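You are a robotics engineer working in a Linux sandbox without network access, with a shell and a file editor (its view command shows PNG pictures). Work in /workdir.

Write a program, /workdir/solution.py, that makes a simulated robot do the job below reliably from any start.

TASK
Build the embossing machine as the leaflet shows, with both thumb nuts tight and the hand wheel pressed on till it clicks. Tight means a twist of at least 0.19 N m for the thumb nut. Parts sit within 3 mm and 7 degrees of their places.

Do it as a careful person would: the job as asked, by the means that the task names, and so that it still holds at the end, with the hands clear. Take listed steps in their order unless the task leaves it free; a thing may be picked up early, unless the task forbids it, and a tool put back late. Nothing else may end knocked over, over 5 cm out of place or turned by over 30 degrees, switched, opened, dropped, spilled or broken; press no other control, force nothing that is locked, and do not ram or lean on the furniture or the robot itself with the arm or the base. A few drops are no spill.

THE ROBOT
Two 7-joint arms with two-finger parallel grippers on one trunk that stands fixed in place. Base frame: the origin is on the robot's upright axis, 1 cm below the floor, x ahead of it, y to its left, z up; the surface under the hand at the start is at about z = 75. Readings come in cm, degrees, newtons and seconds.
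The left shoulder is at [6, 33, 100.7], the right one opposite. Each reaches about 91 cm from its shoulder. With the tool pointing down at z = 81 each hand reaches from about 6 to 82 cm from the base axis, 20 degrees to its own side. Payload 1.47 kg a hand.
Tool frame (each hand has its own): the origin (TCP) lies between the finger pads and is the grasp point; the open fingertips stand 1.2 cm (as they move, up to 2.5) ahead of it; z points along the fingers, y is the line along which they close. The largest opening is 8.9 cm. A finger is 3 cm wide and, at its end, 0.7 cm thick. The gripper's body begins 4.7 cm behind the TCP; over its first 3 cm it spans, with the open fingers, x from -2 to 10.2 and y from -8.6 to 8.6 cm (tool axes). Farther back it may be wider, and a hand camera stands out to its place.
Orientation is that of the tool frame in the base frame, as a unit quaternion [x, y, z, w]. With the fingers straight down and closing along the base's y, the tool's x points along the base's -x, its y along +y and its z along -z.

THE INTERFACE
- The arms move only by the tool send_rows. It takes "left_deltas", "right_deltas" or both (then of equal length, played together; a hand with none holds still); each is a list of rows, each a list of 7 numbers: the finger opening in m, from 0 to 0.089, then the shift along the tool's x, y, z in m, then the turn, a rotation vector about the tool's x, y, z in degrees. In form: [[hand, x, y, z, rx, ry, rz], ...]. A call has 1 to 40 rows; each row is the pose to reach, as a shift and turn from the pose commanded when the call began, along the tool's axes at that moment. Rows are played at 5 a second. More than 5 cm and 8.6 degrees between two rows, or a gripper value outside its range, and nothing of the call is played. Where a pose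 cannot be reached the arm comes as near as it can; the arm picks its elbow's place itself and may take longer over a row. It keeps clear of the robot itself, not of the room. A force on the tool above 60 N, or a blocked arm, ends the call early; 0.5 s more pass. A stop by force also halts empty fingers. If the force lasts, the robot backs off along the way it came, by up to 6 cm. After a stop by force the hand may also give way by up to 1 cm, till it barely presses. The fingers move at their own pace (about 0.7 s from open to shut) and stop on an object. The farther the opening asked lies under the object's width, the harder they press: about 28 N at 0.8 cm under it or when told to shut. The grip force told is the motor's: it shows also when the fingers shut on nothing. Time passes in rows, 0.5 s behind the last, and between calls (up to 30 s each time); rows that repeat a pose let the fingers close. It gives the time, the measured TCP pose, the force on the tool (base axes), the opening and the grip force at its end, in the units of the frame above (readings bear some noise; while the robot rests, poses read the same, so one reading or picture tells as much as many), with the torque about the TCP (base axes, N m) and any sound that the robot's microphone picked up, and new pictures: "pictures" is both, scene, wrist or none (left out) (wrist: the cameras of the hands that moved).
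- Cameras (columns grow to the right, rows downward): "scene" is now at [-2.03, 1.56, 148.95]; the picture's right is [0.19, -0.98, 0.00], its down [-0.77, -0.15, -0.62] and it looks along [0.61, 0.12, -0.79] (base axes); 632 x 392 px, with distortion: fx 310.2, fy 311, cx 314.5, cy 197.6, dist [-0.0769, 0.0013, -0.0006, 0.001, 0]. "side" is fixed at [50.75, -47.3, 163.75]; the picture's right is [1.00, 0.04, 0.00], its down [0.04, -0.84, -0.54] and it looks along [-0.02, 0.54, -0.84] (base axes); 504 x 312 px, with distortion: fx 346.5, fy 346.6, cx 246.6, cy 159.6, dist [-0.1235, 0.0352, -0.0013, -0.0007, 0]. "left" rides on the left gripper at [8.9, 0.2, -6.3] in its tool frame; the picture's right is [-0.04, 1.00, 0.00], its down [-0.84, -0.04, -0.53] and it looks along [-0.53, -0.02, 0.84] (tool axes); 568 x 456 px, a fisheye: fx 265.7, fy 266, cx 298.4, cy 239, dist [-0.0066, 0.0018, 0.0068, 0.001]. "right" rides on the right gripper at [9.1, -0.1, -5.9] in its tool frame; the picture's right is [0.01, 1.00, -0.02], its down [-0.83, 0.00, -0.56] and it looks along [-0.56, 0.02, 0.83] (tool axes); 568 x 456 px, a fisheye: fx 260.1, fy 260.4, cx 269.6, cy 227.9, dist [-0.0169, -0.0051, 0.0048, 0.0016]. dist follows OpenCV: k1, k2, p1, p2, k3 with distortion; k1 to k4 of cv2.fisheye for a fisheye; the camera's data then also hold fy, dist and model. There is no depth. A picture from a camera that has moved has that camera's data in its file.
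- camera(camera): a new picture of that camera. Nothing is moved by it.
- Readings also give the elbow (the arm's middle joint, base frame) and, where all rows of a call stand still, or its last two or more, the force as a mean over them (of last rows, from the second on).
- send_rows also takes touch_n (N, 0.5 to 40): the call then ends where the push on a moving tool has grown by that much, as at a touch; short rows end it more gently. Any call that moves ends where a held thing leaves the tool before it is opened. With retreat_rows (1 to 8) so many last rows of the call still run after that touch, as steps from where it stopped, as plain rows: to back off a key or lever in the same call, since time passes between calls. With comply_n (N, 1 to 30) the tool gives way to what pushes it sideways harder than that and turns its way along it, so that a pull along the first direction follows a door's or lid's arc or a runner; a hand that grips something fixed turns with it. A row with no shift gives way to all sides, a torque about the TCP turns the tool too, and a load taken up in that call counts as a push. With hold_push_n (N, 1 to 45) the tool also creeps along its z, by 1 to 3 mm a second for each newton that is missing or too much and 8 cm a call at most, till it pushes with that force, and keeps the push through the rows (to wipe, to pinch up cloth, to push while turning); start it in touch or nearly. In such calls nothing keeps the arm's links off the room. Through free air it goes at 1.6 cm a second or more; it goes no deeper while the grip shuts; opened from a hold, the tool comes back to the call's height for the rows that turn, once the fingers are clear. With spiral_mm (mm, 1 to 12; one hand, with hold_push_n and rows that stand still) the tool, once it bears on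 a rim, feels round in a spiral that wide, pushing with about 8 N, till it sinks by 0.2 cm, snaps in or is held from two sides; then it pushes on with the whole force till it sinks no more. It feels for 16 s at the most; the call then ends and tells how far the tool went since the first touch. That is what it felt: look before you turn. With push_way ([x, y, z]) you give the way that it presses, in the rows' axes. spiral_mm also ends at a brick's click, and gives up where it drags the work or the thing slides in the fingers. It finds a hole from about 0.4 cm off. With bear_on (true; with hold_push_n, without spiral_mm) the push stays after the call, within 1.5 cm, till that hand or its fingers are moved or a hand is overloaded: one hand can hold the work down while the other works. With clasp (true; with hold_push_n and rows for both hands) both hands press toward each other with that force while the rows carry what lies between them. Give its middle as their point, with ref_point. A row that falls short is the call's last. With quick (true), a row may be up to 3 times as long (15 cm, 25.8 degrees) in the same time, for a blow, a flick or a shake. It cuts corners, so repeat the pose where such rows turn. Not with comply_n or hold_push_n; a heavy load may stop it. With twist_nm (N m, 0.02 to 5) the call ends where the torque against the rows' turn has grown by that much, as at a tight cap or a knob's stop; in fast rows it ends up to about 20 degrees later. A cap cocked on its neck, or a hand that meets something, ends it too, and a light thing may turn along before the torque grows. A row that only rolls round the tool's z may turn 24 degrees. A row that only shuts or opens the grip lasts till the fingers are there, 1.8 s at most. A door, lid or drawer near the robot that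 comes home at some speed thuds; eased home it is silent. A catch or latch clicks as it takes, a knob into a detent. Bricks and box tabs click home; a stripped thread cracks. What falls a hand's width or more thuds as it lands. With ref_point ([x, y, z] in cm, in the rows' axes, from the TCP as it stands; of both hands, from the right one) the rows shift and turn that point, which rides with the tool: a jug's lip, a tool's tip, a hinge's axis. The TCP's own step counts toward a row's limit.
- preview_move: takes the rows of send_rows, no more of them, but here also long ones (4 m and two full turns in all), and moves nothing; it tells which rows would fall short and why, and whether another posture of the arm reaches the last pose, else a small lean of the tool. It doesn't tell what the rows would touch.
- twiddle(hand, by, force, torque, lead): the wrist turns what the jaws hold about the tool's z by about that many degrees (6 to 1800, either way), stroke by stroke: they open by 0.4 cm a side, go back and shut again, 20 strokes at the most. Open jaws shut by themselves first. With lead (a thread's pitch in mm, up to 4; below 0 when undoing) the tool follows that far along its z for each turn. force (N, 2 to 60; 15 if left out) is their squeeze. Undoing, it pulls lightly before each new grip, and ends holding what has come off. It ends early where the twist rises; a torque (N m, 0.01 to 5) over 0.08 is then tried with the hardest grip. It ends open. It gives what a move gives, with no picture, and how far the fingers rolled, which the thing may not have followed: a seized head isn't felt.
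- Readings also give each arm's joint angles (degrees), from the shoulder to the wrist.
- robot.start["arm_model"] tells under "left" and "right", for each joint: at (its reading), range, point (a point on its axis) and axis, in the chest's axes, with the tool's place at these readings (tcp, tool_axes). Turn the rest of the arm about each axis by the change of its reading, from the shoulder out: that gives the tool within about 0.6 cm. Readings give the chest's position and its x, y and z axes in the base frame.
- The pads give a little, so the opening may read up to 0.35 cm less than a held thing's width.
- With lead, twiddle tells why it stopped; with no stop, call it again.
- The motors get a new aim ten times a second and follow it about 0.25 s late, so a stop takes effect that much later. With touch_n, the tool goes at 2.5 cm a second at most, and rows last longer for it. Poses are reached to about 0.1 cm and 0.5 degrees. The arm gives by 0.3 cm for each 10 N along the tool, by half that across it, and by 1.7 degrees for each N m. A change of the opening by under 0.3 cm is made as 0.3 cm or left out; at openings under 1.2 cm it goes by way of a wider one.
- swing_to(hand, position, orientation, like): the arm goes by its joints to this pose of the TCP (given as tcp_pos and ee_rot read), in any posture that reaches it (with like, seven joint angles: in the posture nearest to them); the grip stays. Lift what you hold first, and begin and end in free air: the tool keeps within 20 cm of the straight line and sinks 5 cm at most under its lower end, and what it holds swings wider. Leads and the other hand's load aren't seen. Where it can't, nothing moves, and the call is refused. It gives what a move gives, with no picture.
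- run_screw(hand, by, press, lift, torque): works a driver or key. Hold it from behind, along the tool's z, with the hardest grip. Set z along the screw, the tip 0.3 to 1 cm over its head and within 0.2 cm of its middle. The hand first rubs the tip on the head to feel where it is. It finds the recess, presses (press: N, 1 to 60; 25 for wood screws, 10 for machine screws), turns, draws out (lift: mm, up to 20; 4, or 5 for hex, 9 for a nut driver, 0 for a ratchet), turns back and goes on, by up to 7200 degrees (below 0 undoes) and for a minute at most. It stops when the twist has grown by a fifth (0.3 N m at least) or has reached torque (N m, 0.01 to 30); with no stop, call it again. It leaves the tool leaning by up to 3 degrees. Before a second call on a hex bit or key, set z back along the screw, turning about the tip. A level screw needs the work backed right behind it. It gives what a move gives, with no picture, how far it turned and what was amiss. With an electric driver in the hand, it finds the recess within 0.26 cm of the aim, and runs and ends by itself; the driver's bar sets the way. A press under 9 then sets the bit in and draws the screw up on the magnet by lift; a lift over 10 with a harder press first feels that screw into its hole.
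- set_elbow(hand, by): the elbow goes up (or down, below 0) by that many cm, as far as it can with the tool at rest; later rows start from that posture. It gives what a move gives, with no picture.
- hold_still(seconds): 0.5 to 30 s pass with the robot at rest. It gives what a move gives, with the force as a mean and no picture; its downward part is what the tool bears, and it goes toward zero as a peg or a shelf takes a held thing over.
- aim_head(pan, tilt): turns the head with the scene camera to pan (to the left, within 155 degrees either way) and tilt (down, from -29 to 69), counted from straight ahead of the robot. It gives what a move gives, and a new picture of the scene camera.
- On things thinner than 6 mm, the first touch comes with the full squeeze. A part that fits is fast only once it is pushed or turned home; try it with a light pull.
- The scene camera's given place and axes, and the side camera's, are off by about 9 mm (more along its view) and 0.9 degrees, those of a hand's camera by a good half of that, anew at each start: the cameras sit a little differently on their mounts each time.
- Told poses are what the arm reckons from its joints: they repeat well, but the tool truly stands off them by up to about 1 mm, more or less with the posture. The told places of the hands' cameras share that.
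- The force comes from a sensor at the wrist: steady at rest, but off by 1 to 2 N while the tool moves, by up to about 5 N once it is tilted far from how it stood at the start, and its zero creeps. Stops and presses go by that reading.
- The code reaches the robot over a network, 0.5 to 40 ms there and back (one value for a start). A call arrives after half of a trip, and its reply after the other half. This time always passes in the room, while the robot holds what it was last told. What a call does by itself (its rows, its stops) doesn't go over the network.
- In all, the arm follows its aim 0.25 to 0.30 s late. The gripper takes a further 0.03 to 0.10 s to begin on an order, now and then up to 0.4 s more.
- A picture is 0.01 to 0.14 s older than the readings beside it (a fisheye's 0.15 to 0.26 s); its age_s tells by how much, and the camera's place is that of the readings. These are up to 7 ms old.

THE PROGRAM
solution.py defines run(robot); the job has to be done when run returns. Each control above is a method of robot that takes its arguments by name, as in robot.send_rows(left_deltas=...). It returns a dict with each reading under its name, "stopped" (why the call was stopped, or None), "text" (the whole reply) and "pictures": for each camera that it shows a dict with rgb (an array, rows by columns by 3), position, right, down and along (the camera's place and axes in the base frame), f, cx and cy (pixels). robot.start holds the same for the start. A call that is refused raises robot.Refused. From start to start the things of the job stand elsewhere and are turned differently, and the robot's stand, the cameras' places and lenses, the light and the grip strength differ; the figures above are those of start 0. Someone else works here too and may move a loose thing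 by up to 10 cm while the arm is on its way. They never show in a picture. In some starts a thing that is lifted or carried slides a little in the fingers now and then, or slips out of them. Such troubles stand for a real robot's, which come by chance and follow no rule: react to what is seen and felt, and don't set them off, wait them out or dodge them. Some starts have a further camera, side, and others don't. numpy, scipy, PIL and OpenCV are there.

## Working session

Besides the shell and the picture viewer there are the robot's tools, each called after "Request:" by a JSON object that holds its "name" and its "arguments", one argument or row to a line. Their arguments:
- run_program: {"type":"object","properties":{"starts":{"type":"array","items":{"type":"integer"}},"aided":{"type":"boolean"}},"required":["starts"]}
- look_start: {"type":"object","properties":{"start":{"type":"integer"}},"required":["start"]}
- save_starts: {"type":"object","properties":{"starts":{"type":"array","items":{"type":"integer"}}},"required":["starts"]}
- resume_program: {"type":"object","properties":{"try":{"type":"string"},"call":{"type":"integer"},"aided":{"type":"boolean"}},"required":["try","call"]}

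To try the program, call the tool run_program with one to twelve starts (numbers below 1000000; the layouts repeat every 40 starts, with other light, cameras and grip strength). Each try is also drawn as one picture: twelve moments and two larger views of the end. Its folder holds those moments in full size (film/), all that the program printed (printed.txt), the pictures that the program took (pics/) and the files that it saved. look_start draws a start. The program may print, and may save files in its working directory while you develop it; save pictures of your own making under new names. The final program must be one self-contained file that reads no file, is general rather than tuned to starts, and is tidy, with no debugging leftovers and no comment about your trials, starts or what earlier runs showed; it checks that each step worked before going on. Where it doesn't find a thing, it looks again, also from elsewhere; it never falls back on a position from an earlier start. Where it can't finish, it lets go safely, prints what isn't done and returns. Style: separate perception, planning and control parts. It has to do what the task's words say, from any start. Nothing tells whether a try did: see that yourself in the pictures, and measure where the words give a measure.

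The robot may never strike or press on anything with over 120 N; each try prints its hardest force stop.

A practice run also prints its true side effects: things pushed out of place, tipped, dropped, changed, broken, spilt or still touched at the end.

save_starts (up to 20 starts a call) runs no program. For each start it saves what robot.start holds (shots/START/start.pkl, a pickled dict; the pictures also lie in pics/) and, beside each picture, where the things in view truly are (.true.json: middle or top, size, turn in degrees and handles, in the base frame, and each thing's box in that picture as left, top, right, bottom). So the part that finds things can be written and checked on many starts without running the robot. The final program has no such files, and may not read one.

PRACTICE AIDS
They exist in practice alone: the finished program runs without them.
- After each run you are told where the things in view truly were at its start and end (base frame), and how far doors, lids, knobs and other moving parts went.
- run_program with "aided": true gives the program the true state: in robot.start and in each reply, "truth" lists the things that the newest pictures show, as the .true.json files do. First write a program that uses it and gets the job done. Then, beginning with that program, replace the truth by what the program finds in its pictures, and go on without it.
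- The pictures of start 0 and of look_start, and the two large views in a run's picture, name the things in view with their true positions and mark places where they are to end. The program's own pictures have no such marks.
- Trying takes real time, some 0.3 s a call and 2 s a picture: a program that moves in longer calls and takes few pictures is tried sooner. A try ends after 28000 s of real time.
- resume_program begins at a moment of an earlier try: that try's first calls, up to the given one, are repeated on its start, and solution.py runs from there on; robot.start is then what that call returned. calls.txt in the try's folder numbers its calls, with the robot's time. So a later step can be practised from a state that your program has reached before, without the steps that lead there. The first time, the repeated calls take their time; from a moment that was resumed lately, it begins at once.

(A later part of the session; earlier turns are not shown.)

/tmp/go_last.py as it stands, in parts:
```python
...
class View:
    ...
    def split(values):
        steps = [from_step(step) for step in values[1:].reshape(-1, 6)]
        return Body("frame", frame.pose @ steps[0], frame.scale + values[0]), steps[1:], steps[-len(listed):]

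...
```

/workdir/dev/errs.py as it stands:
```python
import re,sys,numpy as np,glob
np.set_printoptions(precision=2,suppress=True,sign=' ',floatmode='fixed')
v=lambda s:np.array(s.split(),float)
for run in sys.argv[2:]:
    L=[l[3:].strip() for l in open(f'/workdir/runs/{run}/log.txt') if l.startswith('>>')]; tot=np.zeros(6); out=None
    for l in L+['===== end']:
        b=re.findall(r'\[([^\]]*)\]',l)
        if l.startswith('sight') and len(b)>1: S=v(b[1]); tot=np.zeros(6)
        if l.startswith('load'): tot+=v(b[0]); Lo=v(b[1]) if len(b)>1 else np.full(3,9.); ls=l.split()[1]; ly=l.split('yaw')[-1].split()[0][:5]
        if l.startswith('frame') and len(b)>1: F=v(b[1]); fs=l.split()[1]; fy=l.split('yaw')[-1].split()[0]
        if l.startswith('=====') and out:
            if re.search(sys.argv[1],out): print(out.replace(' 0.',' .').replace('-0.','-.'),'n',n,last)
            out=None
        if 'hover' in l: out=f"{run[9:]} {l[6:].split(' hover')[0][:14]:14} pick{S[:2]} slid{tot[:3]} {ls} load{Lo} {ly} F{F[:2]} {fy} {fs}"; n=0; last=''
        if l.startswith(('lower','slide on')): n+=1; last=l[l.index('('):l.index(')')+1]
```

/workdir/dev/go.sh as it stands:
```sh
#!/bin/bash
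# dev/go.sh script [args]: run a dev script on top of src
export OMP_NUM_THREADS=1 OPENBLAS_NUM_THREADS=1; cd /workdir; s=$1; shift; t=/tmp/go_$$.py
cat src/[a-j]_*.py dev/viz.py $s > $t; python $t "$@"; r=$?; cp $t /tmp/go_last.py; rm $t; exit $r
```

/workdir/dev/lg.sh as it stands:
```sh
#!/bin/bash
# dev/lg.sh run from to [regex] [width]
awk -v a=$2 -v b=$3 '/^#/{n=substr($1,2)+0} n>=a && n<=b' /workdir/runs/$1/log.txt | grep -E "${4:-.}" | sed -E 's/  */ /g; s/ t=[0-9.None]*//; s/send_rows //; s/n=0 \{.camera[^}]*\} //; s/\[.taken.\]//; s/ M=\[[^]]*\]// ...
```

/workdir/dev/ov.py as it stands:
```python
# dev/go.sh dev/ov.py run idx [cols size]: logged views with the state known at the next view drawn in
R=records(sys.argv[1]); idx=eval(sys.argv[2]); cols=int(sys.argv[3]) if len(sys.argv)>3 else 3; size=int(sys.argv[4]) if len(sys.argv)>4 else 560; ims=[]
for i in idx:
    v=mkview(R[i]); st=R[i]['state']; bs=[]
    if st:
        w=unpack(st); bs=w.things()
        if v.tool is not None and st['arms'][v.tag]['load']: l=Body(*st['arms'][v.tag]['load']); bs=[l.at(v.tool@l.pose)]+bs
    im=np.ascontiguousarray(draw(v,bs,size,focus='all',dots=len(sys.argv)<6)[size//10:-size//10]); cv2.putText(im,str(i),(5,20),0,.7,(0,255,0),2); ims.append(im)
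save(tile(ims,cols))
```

```bash
cd /workdir && dev/lg.sh 024_start26 588 790 '>>|camera|stopped|heard|refus' 150 | sed -E 's/#[0-9]+ camera (l|r)[a-z]* view ([0-9]+) /\1\2/' | tr '\n' '|' | sed 's/>> //g'; echo; dev/lg.sh 024_start26 650 656
```

```text
r96|frame 0.81 [ 0.07 -0.07 0. 0. 0. -0.52] e [-0.06 0.12 -0.01] yaw 0.1 tilt 0|sits 0.53 [-0.03 0.04 0.02] [-1.99 0.95 -1.06] e [-0.1 0.06 0.15] yaw -18.0 tilt 0|===== rear feed platform call 588 cpu 100|r97|r98|sight platform 0.66 0.76 [-0.01 0.28 -0.09 2.37 -1.48 0.29] e [0.01 0. 0.21] yaw -0.7 tilt 0|r99|sight platform 0.63 0.56 [-0. -0.03 -0.02 -0.59 0.02 -0.01] e [ 0. -0. 0.23] yaw -0.7 tilt 0|r100|load 0.14 [ -0. -0.75 0.81 -14.5 -0. 0. ] e [0.02 1.04 0.48] yaw -0.3 tilt 62|frame 0.58 [-0.07 0.06 0. 0. 0. 0.15] e [ 0. 0.06 -0.01] yaw -0.1 tilt 0|r101|load 0.01 [ 0. -0. 0. -0. 0. 0.] e [-0.05 0.83 1.18] yaw -0.3 tilt 62|frame 0.39 [-0.02 0.02 0.01 0. 0. -0.32] e [ 0. -0.06 -0.02] yaw 0.3 tilt 0|r102|load 0.02 [-0. 0. 0. -0. -0. 0.] e [-0.08 0.76 1.14] yaw -0.3 tilt 62|frame 0.33 [ 0.01 0. -0. 0. 0. 0.12] e [-0.01 -0.06 -0.02] yaw 0.1 tilt 0|r103|r104|frame wide 0.76 [ 0.04 -0.21 0. 0. 0. 0.24] e [-0.06 0.05 -0.03] yaw 0.0 tilt 0|r105|load 0.15 [ -0. -0.7 0.71 -13.85 -0.01 -0. ] e [0. 0.97 0.5 ] yaw -0.5 tilt 62|frame 0.54 [-0.01 -0.08 0. 0. 0. -0.22] e [-0.06 0.03 -0.03] yaw 0.2 tilt 0|r106|load 0.01 [ 0. 0. 0. 0. -0. -0.] e [-0.02 0.83 1.16] yaw -0.1 tilt 62|frame 0.35 [-0.01 0.06 -0. 0. 0. -0.08] e [-0.05 -0.03 -0.02] yaw 0.3 tilt 0|r107|load 0.0 [ 0. -0. 0. -0. -0. 0.] e [-0.03 0.78 1.15] yaw -0.1 tilt 62|frame 0.36 [-0.04 0.02 -0. 0. 0. -0.61] e [-0.02 0.01 -0.02] yaw 0.9 tilt 0|===== rear feed platform hover call 617 cpu 108|#619 right n=19 {'touch_n': 6.0} p=[69.81, -18.41, 79.02] F=[0.5, 0.5, -0.2] w=7.92/23.3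 q=[13, 59, 0, 56, 0, 76, 2] ["stopped in row 19 (right hand) |lower (0, 0) [-0.05 -0.01 -0. ]|r108|frame 0.3 [0.04 0.03 0.01 0. 0. 0.27] e [-0.1 0. -0.03] yaw -0.0 tilt 0|sits 0.0 [-0.08 0.24 0. ] [ 0.52 2.24 -3.45] e [-0. 0.89 0.92] yaw -1.8 tilt 81|r109|r110|frame 0.44 [0.03 0.08 0.01 0. 0. 0.18] e [-0.09 -0.05 -0.03] yaw 0.1 tilt 0|sits 0.26 [-0.02 -0.03 1.32] [ 4.26 -0.26 -0.4 ] e [-0.01 0.81 0.91] yaw -1.9 tilt 81|TROUBLE the part is not seen in its seat|===== rear feed platform call 627 cpu 109|r111|r112|frame 0.65 [-0.04 0. -0. 0. 0. 0.37] e [-0.05 -0.05 -0.03] yaw -0.3 tilt 0|sits 0.22 [ 0.17 -0.09 1.49] [ 0.89 -0.74 -0.73] e [0.07 0.81 0.91] yaw -2.3 tilt 81|r113|r114|sight platform 0.41 0.38 [-0. 0.28 0.01 3.64 0.1 -0.83] e [ 0.01 0.68 -0.43] yaw -0.7 tilt 81|r115|sight platform 0.36 0.26 [-0.01 -0.01 0. -0. -0.01 -0.07] e [ 0.02 0.69 -0.43] yaw -0.7 tilt 81|r116|load 0.43 [-0. 0.05 -0.18 3.45 -0.01 -0. ] e [ 0.02 0.62 -0.43] yaw -0.0 tilt 88|frame 0.43 [ 0.07 -0.03 -0.01 0. 0. 0.27] e [-0.12 -0.03 -0.02] yaw -0.6 tilt 0|r117|load 0.51 [ 0. 0.06 -0.05 0.95 0.01 0.01] e [ 0. 0.57 -0.43] yaw 0.4 tilt 91|frame 0.37 [-0.05 -0.1 0.01 0. 0. -0.07] e [-0.07 0.07 -0.03] yaw -0.5 tilt 0|r118|load 0.46 [-0.01 -0.02 0.06 -0.01 0.01 0. ] e [-0.03 0.6 -0.52] yaw 0.4 tilt 92|frame 0.33 [-0.11 -0.04 -0.01 0. 0. -0.3 ] e [ 0.04 0.11 -0.02] yaw -0.2 tilt 0|r119|r120|frame wide 0.6 [-0.11 -0.6 -0.01 0. 0. 0.64] e [ 0.02 0.07 -0.02] yaw -0.1 tilt 0|TROUBLE the right arm did not arrive: it fell short|===== rear feed platform call 656 cpu 117|r121|load 0.14 [-0. 0.11 -0.24 0.01 0.01 0. ] e [-0.98 0.22 2.57] yaw 0.1 tilt 119|r122|r123|frame 0.72 [ 0.27 -0.92 0.02 0. 0. -2.16] e [-0.05 0.02 -0.05] yaw 0.0 tilt 0|sits 0.0 [-0.07 0.17 0.07] [-3.31 -0.98 0.07] e [-18.52 -0.64 -1.7 ] yaw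 -14.0 tilt 180|r124|r125|sight platform 0.03 0.0 [ 0.28 0.56 0. 0. 0. -3.73] e [-2.97 0.65 -0.13] yaw -0.3 tilt 180|TROUBLE the platform is not where it was|===== rear feed platform call 672 cpu 119|r126|r127|frame 0.76 [ 0.03 0.02 -0.01 0. 0. 0.08] e [-0.08 0. -0.04] yaw -0.1 tilt 0|sits 0.0 [-0.11 0.08 -0.09] [-0.68 -3.61 -0.04] e [-18.54 -0.63 -1.7 ] yaw -14.1 tilt 180|r128|r129|sight platform 0.77 0.68 [ 0.01 0.06 0. 0. 0. -0.22] e [-0.06 0. 0.11] yaw -0.3 tilt 0|r130|sight platform 0.82 0.81 [ 0.06 0.04 0.08 1.35 -0.98 -0.15] e [-0.03 -0. 0.03] yaw -0.2 tilt 0|#688 right n=33 p=[69.57, -18.79, 83.38] F=[0.9, 0.2, 0.3] w=6.96/0.0 q=[9, 56, 7, 54, -5, 81, 5] ['stopped in row 32 (right hand): the held thing lef|TROUBLE the right arm did not arrive: stopped in row 32 (right hand): the held thing left the tool|===== rear feed platform call 688 cpu 121|r131|r132|frame 0.23 [-0.03 0.1 -0. 0. 0. 0.95] e [-0.06 -2.43 -0.04] yaw -0.0 tilt 0|r133|r134|frame wide 0.61 [-0.05 -2.36 0. 0. 0. 0.42] e [-0.03 0.03 -0.04] yaw 0.5 tilt 0|sits 0.0 [0.03 0.08 0.14] [ 0.17 -1.49 -0.23] e [-0.7 0.41 0.6 ] yaw 16.5 tilt 180|r135|r136|r137|r138|r139|r140|r141|r142|r143|r144|r145|r146|l147|l148|l149|r150|r151|r152|r153|r154|sight platform 0.24 0.25 [-0.08 -0.02 0.28 1.58 -0.95 -0.01] e [-0.05 0.02 -0.12] yaw 0.3 tilt 180|TROUBLE the platform is not where it was|===== rear feed platform call 746 cpu 147|r155|r156|frame 0.56 [ 0.01 0.03 -0.01 0. 0. 0.24] e [-0.05 -0. -0.03] yaw 0.3 tilt 0|sits 0.0 [ 0.04 0. -0.16] [-1.26 -1.26 -0.28] e [-0.69 0.38 0.61] yaw 16.3 tilt 180|r157|r158|r159|r160|r161|sight platform 0.45 0.35 [-0.05 0.01 -0.02 2.2 1.54 0.26] e [ 0. -0.08 0.06] yaw -0.2 tilt 180|r162|sight platform 0.4 0.28 [-0. 0.02 -0. -0.03 0.03 0.74] e [-0. -0.06 0.06] yaw -1.0 tilt 180|#768 right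 n=6 {'touch_n': 12.0} p=[66.4, -18.42, 82.05] F=[0.6, 0.2, -0.3] w=6.96/0.1 q=[15, 49, 1, 68, -6, 75, -10] ['stopped in row 6 (right hand):|TROUBLE the part slipped out of the fingers|===== rear feed platform call 768 cpu 152|r163|r164|frame 0.54 [0.05 0.04 0.01 0. 0. 0.36] e [-0.1 -0.04 -0.04] yaw -0.1 tilt 0|sits 0.0 [ 0.09 0.02 -0.11] [-0.46 -1.3 -0.61] e [-0.38 0.49 0.6 ] yaw 15.9 tilt 180|r165|r166|r167|r168|r169|sight platform 0.29 0.17 [ 0. -0.03 0. 0.01 0.03 0.57] e [-0.08 -0.06 0.63] yaw 0.1 tilt 180|r170|sight platform 0.18 0.0 [ 0.01 0. -0. 0. 0.01 0.14] e [-0.07 -0.06 0.63] yaw 0.0 tilt 180|TROUBLE the platform is not where it was|===== rear feed platform call 787 cpu 157|r171|
#650 right n=25 p=[62.94, -19.86, 96.06] F=[0.41, 0.41, -0.36] w=7.92/27.4 q=[6, 23, 9, 88, -4, 70, 2] 
#651 camera right view 119 
#652 right n=18 p=[60.59, -22.0, 95.55] F=[0.19, 1.18, 0.37] w=7.92/27.7 q=[-7, 7, 19, 116, -3, 42, -89] 
#653 swing_to right n=0 p=[60.62, -21.99, 95.45] F=[0.3, 1.1, 0.2] w=7.92/27.4 q=[8, 7, 4, 115, 0, 43, -92] 
#654 camera right view 120 
>> frame wide 0.6 [-0.11 -0.6 -0.01 0. 0. 0.64] e [ 0.02 0.07 -0.02] yaw -0.1 tilt 0
#655 right n=30 p=[68.12, -18.46, 85.27] F=[5.21, 2.26, 23.01] w=7.92/27.8 q=[17, 55, -8, 52, 6, 87, -2] 
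#656 swing_to right n=0 p=[68.12, -18.45, 85.26] F=[3.3, 1.6, 22.4] w=7.92/27.2 q=[13, 56, 0, 50, 0, 88, 1] 
>> TROUBLE the right arm did not arrive: it fell short
>> ===== rear feed platform call 656 cpu 117
```

```bash
cd /workdir && dev/lg.sh 024_start26 595 603 '^#' 150;  dev/lg.sh 024_start26 685 688 '^#' 150; dev/go.sh dev/ov.py 024_start26 "[99,100,103,131]" 2 560
```

```text
#595 right n=24 p=[72.88, -52.63, 81.14] F=[0.28, 1.23, 0.29] w=8.88/0.2 q=[-29, 52, 21, 71, -23, 54, -149] 
#596 camera right view 99 
#597 right n=12 {'touch_n': 4.0} p=[73.2, -52.76, 78.05] F=[0.21, 0.98, 0.69] w=8.88/0.0 q=[-29, 55, 20, 70, -25, 51, -148] 
#598 right n=5 {'touch_n': 4.0} p=[73.26, -52.87, 77.69] F=[0.25, 0.94, 0.41] w=8.88/0.1 q=[-28, 55, 20, 70, -25, 51, -148] 
#599 right n=2 p=[73.26, -52.91, 77.74] F=[0.31, 0.58, 1.17] w=7.92/23.0 q=[-29, 55, 20, 70, -24, 51, -148] 
#600 right n=6 {'touch_n': 12.0} p=[73.28, -52.87, 80.22] F=[0.2, 1.3, 0.1] w=7.92/23.1 q=[-29, 53, 21, 70, -24, 53, -149] 
#601 right n=39 p=[69.63, -18.62, 83.61] F=[7.13, 1.57, 4.99] w=7.92/23.0 q=[11, 55, 4, 54, -2, 81, 3] 
#602 camera right view 100 
#603 right n=6 p=[70.91, -18.18, 80.26] F=[0.82, 0.03, -0.65] w=7.92/23.3 q=[11, 63, 4, 45, -3, 82, 3] 
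#685 right n=5 {'touch_n': 4.0} p=[72.28, -40.54, 77.86] F=[0.73, 0.08, -0.45] w=8.72/0.1 q=[-7, 66, 4, 43, -5, 81, -9] 
#686 right n=2 p=[72.28, -40.54, 77.89] F=[0.69, 0.03, -0.17] w=7.92/22.7 q=[-7, 66, 4, 43, -5, 81, -9] 
#687 right n=6 {'touch_n': 12.0} p=[72.27, -40.51, 80.37] F=[0.5, -0.1, -0.2] w=7.84/25.8 q=[-7, 65, 4, 42, -5, 84, -9] 
#688 right n=33 p=[69.57, -18.79, 83.38] F=[0.9, 0.2, 0.3] w=6.96/0.0 q=[9, 56, 7, 54, -5, 81, 5] ['stopped in row 32 (right hand): the held thing lef
```

View /workdir/dev/m.png

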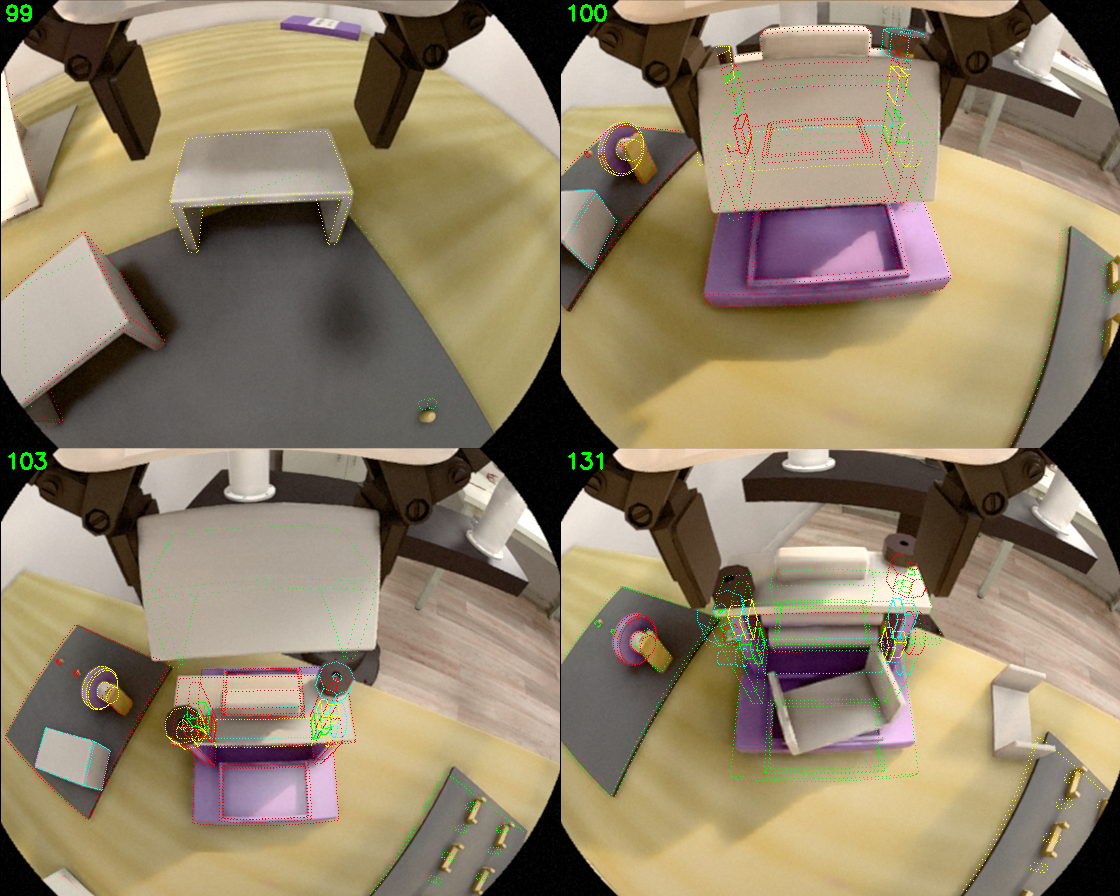

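```bash
cd /workdir && python dev/errs.py '.' 024_start1 024_start10 024_start11 024_start14 024_start38 024_start39 | grep -v ' n 1 ' | sed 's/  */ /g' | cut -c1-200; for r in runs/024_*; do echo $r $(grep '>> stroke' $r/log.txt | awk '{printf "%s%s", $3, ($NF=="True"?"! ":"")}'); done; grep -h '>> sits' runs/024_start{10,11,38,39}/log.txt | awk '{print $3}' | sort -n | head -8 | tr '\n' ' '
```

```text
1 thumb nut at t pick[ .03 -.02] slid[ .00 .00 .00] .43 load[ .02 .08 -.02] -4.3 F[-.09 .08] -.3 .84 n 3 (-0.1, 0)
10 lower bearing pick[-.24 .11] slid[-.29 .00 -.05] .56 load[-.14 .04 .18] 1.2 F[-.07 .01] .5 .76 n 2 (0.1, 0)
10 thumb nut at t pick[-.04 .11] slid[ .00 .00 .00] .52 load[-.08 .08 .12] 42.7 F[-.05 .00] .6 .83 n 5 (0, -0.12)
10 rear feed plat pick[-.13 .01] slid[-.01 -.02 -.06] .71 load[-.10 -.03 .01] .2 F[-.08 .17] .1 .57 n 4 (0, 0.12)
10 front feed pla pick[-.10 -.14] slid[-.07 .07 -.25] .55 load[-.02 -.12 .08] .4 F[ .07 -.34] -.2 .61 n 9 (0.14, -0.14)
10 hand wheel pick[-.05 .02] slid[ .02 -.02 .00] .74 load[ .03 .02 .00] -17.8 F[ .13 -.05] .5 .52 n 3 (-0.1, 0)
11 rear feed plat pick[-.03 -.00] slid[ .05 .02 .05] .7 load[-.04 -.00 .03] .5 F[-.10 .19] -.1 .51 n 2 (0.1, 0)
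11 front feed pla pick[-.10 .12] slid[ .00 -.11 .05] .74 load[ .03 .05 .05] .5 F[-.07 .25] -.3 .87 n 4 (0, 0.12)
14 front feed pla pick[-.06 .03] slid[ .00 -.08 .05] .79 load[-.03 -.10 .07] -.4 F[-.09 .23] .4 .79 n 4 (0, 0.12)
38 thumb nut at t pick[ .02 .07] slid[ .00 .00 .00] .32 load[-.05 .00 -.16] -12.2 F[ .01 .01] -.2 .76 n 5 (0, -0.12)
38 thumb nut at t pick[ .08 .01] slid[ .00 .00 .00] .44 load[ .01 -.05 .11] -3.7 F[ .10 .06] -.0 .83 n 2 (0.1, 0)
38 rear feed plat pick[ .01 .12] slid[-.01 -.19 -.25] .6 load[-.04 -.08 -.21] -.4 F[ .05 .08] .8 .61 n 13 (0, -0.26)
39 short roller pick[-.01 -.03] slid[-.05 .03 .21] .47 load[ .10 -.07 -.04] -4.0 F[ .02 -.02] -.0 .82 n 3 (-0.1, 0)
39 thumb nut at t pick[-.13 -.05] slid[ .00 .00 .00] .53 load[ .16 .07 -.08] -22.0 F[ .04 .01] .0 .8 n 5 (0, -0.12)
39 rear feed plat pick[ .07 .02] slid[ .03 .02 -.07] .62 load[ .02 -.02 .04] .6 F[-.06 .15] -.9 .65 n 7 (-0.14, 0.14)
runs/024_start1 0! 10000000! 1! 2!
runs/024_start10 0000000! 1! 2! 0000000! 1! 2!
runs/024_start11 00000000! 1! 2! 00000000! 1! 2!
runs/024_start14 0000000000! 1! 2! 0! 0! 100! 0! 100! 110! 10! 110! 10000! 1! 2!
runs/024_start15
runs/024_start26 00000000! 1! 20! 1! 20! 1! 2! 0! 0! 10! 0! 10! 10! 10! 10! 10! 10! 10! 10! 10! 1! 20! 1! 2!
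runs/024_start38 000000000! 1! 2! 0! 110! 110! 1000000000! 1! 2!
runs/024_start39 0000000000! 1! 2! 0! 10! 10! 10! 10! 10! 10! 10! 1! 20! 100! 11000! 1! 2!
0.39 0.44 0.45 0.47 0.49 0.5 0.5 0.51 
```

```bash
cd /workdir && cat > dev/short.py <<'P'
import re,sys,collections,numpy as np
D=collections.defaultdict(list)
for run in sys.argv[1:]:
    cur=None
    for l in open(run+'/log.txt'):
        if 'hover' in l: cur=[]; D[re.sub(r' at the.*| hover.*|rear |front ','',l[9:].strip())].append(cur)
        if l.startswith(('>> lower','>> slide on')): v=np.array(re.findall(r'\[([^\]]*)\]',l)[-1].split(),float); cur.append(v[2 if 'lower' in l else 0])
for k,v in D.items(): print(k,':',' | '.join(' '.join(f'{x:.2f}'.replace('0.','.') for x in (c if len(c)<6 else c[:2]+c[-3:])) for c in v))
P
python dev/short.py runs/020_* runs/024_*
```

```text
long roller : .00 | .05 | 4.14 4.05 -.09 | .02 | -.03 | 4.20 2.02 -.05 | -.04 | .06 | -.05 | -.10 | -.11 | -.18 | -.06 | -.09
lower bearing block : -.12 | -.12 | -.12 | -.10 | -.02 | -.08 | -.11 | -.12 | -.16 | -.12 | -.19 | -.20 | -.11 | -.07 | 4.35 -.13 | -.04 | -.10 | .00 | -.29 | -.13 | -.18 | .12 | .06 | -.09 | -.10 | -.03
short roller : .03 | 2.49 2.54 -.01 | 2.12 1.95 2.13 2.11 -.05 | -.05 | .00 | 2.39 1.29 -.05 | -.04 | -.05 | -.02 | -.11 | -.30 | -.04 | 1.32 1.39 -.01
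upper bearing block : -.15 | -.06 | -.04 | -.12 | .15 | .12 | -.21 | -.12 | -.10 | -.29 | -.14 | -.21 | -.26 | -.05 | -.04 | -.12 | -.22 | -.16 | -.26 | -.11 | -.35 | -.02 | -.06 | -.02
top bridge : .10 | .07 | .07 | .09 | .10 | .14 | .07 | .08 | .05 | .17 | .12 | .16
thumb nut : .68 | .72 | .84 | 1.07 1.08 1.05 1.07 .67 | .73 | 1.17 1.31 .73 | 1.08 .65 | .76 | .78 | 1.27 1.27 .74 | 1.09 1.11 1.22 1.16 .60 | .48 | .86 | .75 | .84 | .79 | .52 | .53 | 1.23 1.28 1.34 1.34 .97 | 1.04 .65 | 1.19 1.27 1.28 1.27 .88 | .90
feed platform : .72 .26 | .19 | .63 .64 .67 .63 .57 | .60 .59 .63 .61 .11 | .61 .59 .61 .61 .07 | .13 | .16 | .78 .82 .82 .32 | .72 .76 .72 .61 .26 | .65 .22 | .56 .60 .60 .08 | .07 | .57 .55 .54 .08 | -.00 | .56 .55 .87 .38 .60 | .12 | .05 | .61 .63 .62 .45 .25 | .15
hand wheel : -.12 | .17 | .11 | 1.56 1.72 .17 | .15 | .05 | .12 | .02
```

```bash
cd /workdir && for k in 'long roller' 'short roller' 'bearing block' 'top bridge' 'thumb nut' 'feed platform' 'hand wheel'; do echo -n "$k: "; cat runs/020_start{6,9,16,19}/log.txt runs/024_start{1,10,11,14,38,39}/log.txt | awk -v k="$k" '/=====/{f=index($0,k)} f && /^>> load/{print $3}' | sort -n | head -8 | tr '\n' ' '; echo; done; sed -n 1,60p dev/p1.py; ls dev/worlds
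```

```text
long roller: 0.47 0.49 0.5 0.51 0.51 0.51 0.51 0.51 
short roller: 0.42 0.46 0.47 0.47 0.47 0.47 0.49 0.49 
bearing block: 0.47 0.47 0.48 0.48 0.49 0.49 0.5 0.5 
top bridge: 0.61 0.64 0.65 0.66 0.67 0.67 0.68 0.69 
thumb nut: 0.31 0.32 0.32 0.37 0.38 0.41 0.42 0.42 
feed platform: 0.47 0.5 0.51 0.52 0.53 0.55 0.57 0.58 
hand wheel: 0.66 0.67 0.71 0.72 0.73 0.73 0.74 0.74 
from collections import Counter
def why(P,side,part,g):
    tool=part.pose@g.hold; ob=P.world.things(but=part); r=P.reaches[side]
    if np.degrees(np.arccos(-tool[2,2]))>62: return 'lean'
    if r.slack(tool)<.4: return 'slack'
    op=min(g.width+.7,8.9)
    if P.room(tool,op,[])<=.1: return 'table'
    for o in ob:
        if P.room(tool,op,[o])<=.1: return o.kind
    if P.room(tool,op,[part])<=.03: return 'self'
    c=P.picking(side,part,g)
    return 'ok%d'%round(tilt(tool)) if np.isfinite(c[0]) else 'posture' if c[1] else 'way'
ims=[]
for n in sys.argv[1:]:
    w=unpack(pickle.load(open(f'dev/worlds/{n}.pkl','rb'))); P=Planner(w,reaches_of(int(n))); seats=leaflet_seats(w.scale); t0=time.time()
    print(n,'F',w.frame.pose[:2,3].round(),round(heading(w.frame.pose)),end=' ')
    for i,seat in enumerate(seats):
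        if i==0 or i>8:
            k=9 if i==0 else i+1; g=P.station(seats[i:k],seats[k:])
            if g is not None:
                tr=P.frame_slide(g); print('<->',g[:2,3].round(),round(heading(g)),P.station_cost(np.array([w.frame.pose,g]),seats[i:k]).round(1),'m%.1f'%w.inside_edge(carry(g,w.scale*w.frame.shape.solids[0])).min(),tr and tr.side[0],end=' ')
                if tr: w.frame=w.frame.at(g)
        s=seat.kind[:2]; plans=[]
        for k in range(4):
            parts=[p for p in w.loose if p.kind==seat.kind]
            if not parts: s+=' none'; parts=[Body(seat.kind,np.eye(4),w.scale)]; w.loose+=parts; p=parts[0]; break
            plans=[(p,t) for p in parts if (t:=P.to_seat(p,seat))]
            if plans: break
            p=max(parts,key=P.can_take)
            if P.can_take(p): q,r=p,P.to_better_place(p,seat)
            else: q=P.in_the_way(p); r=q and P.to_spots(q,P.free_spots(q,p.middle))
            if not r: break
            t,goal=r; w.loose.remove(q); w.loose.append(q.at(goal if tilt(goal)<5 or q.kind=='wheel' else set_on(q,np.r_[q.at(goal).middle[:2],w.ground(q.at(goal).middle[None])],turn('z',heading(goal))))); s+=f'[{"" if q is p else q.kind[:2]}{t.side[0]}{t.cost:.0f}{"t" if tilt(goal)>5 else ""}]'
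            if q is p: p=w.loose[-1]
        if plans:
            p,t=min(plans,key=lambda x:x[1].cost); s+=f' {t.side[0].upper()}{t.cost:.0f}'; gl=t.goal
        else:
            s+=' FAIL'; gl=0; print('\n',seat.name,p.middle.round(1),round(tilt(p.pose),1),'table',round(w.table,2),'spots',[s[:2].round().tolist() for s in P.free_spots(p)]); ims.append(topview(w,P))
            for side in P.reaches:
                print('  pick',side,dict(Counter(why(P,side,p,g) for g in moving_grasps(p.kind,p.scale))))
                print('  seat',side,dict(Counter(why(P.without(p),side,p.at(w.frame.pose@seat.poses[0]),g) for g in seating_grasps(p.kind,p.scale))))
        w.loose.remove(p); w.built[seat.name]=p.at(seat.poses[gl]); print(s,end=', ',flush=True)
    print(f'{time.time()-t0:.0f}s')
if ims: save(tile(ims,2))
0.pkl
1.pkl
10.pkl
11.pkl
12.pkl
13.pkl
14.pkl
15.pkl
17.pkl
2.pkl
3.pkl
4.pkl
5.pkl
7.pkl
```

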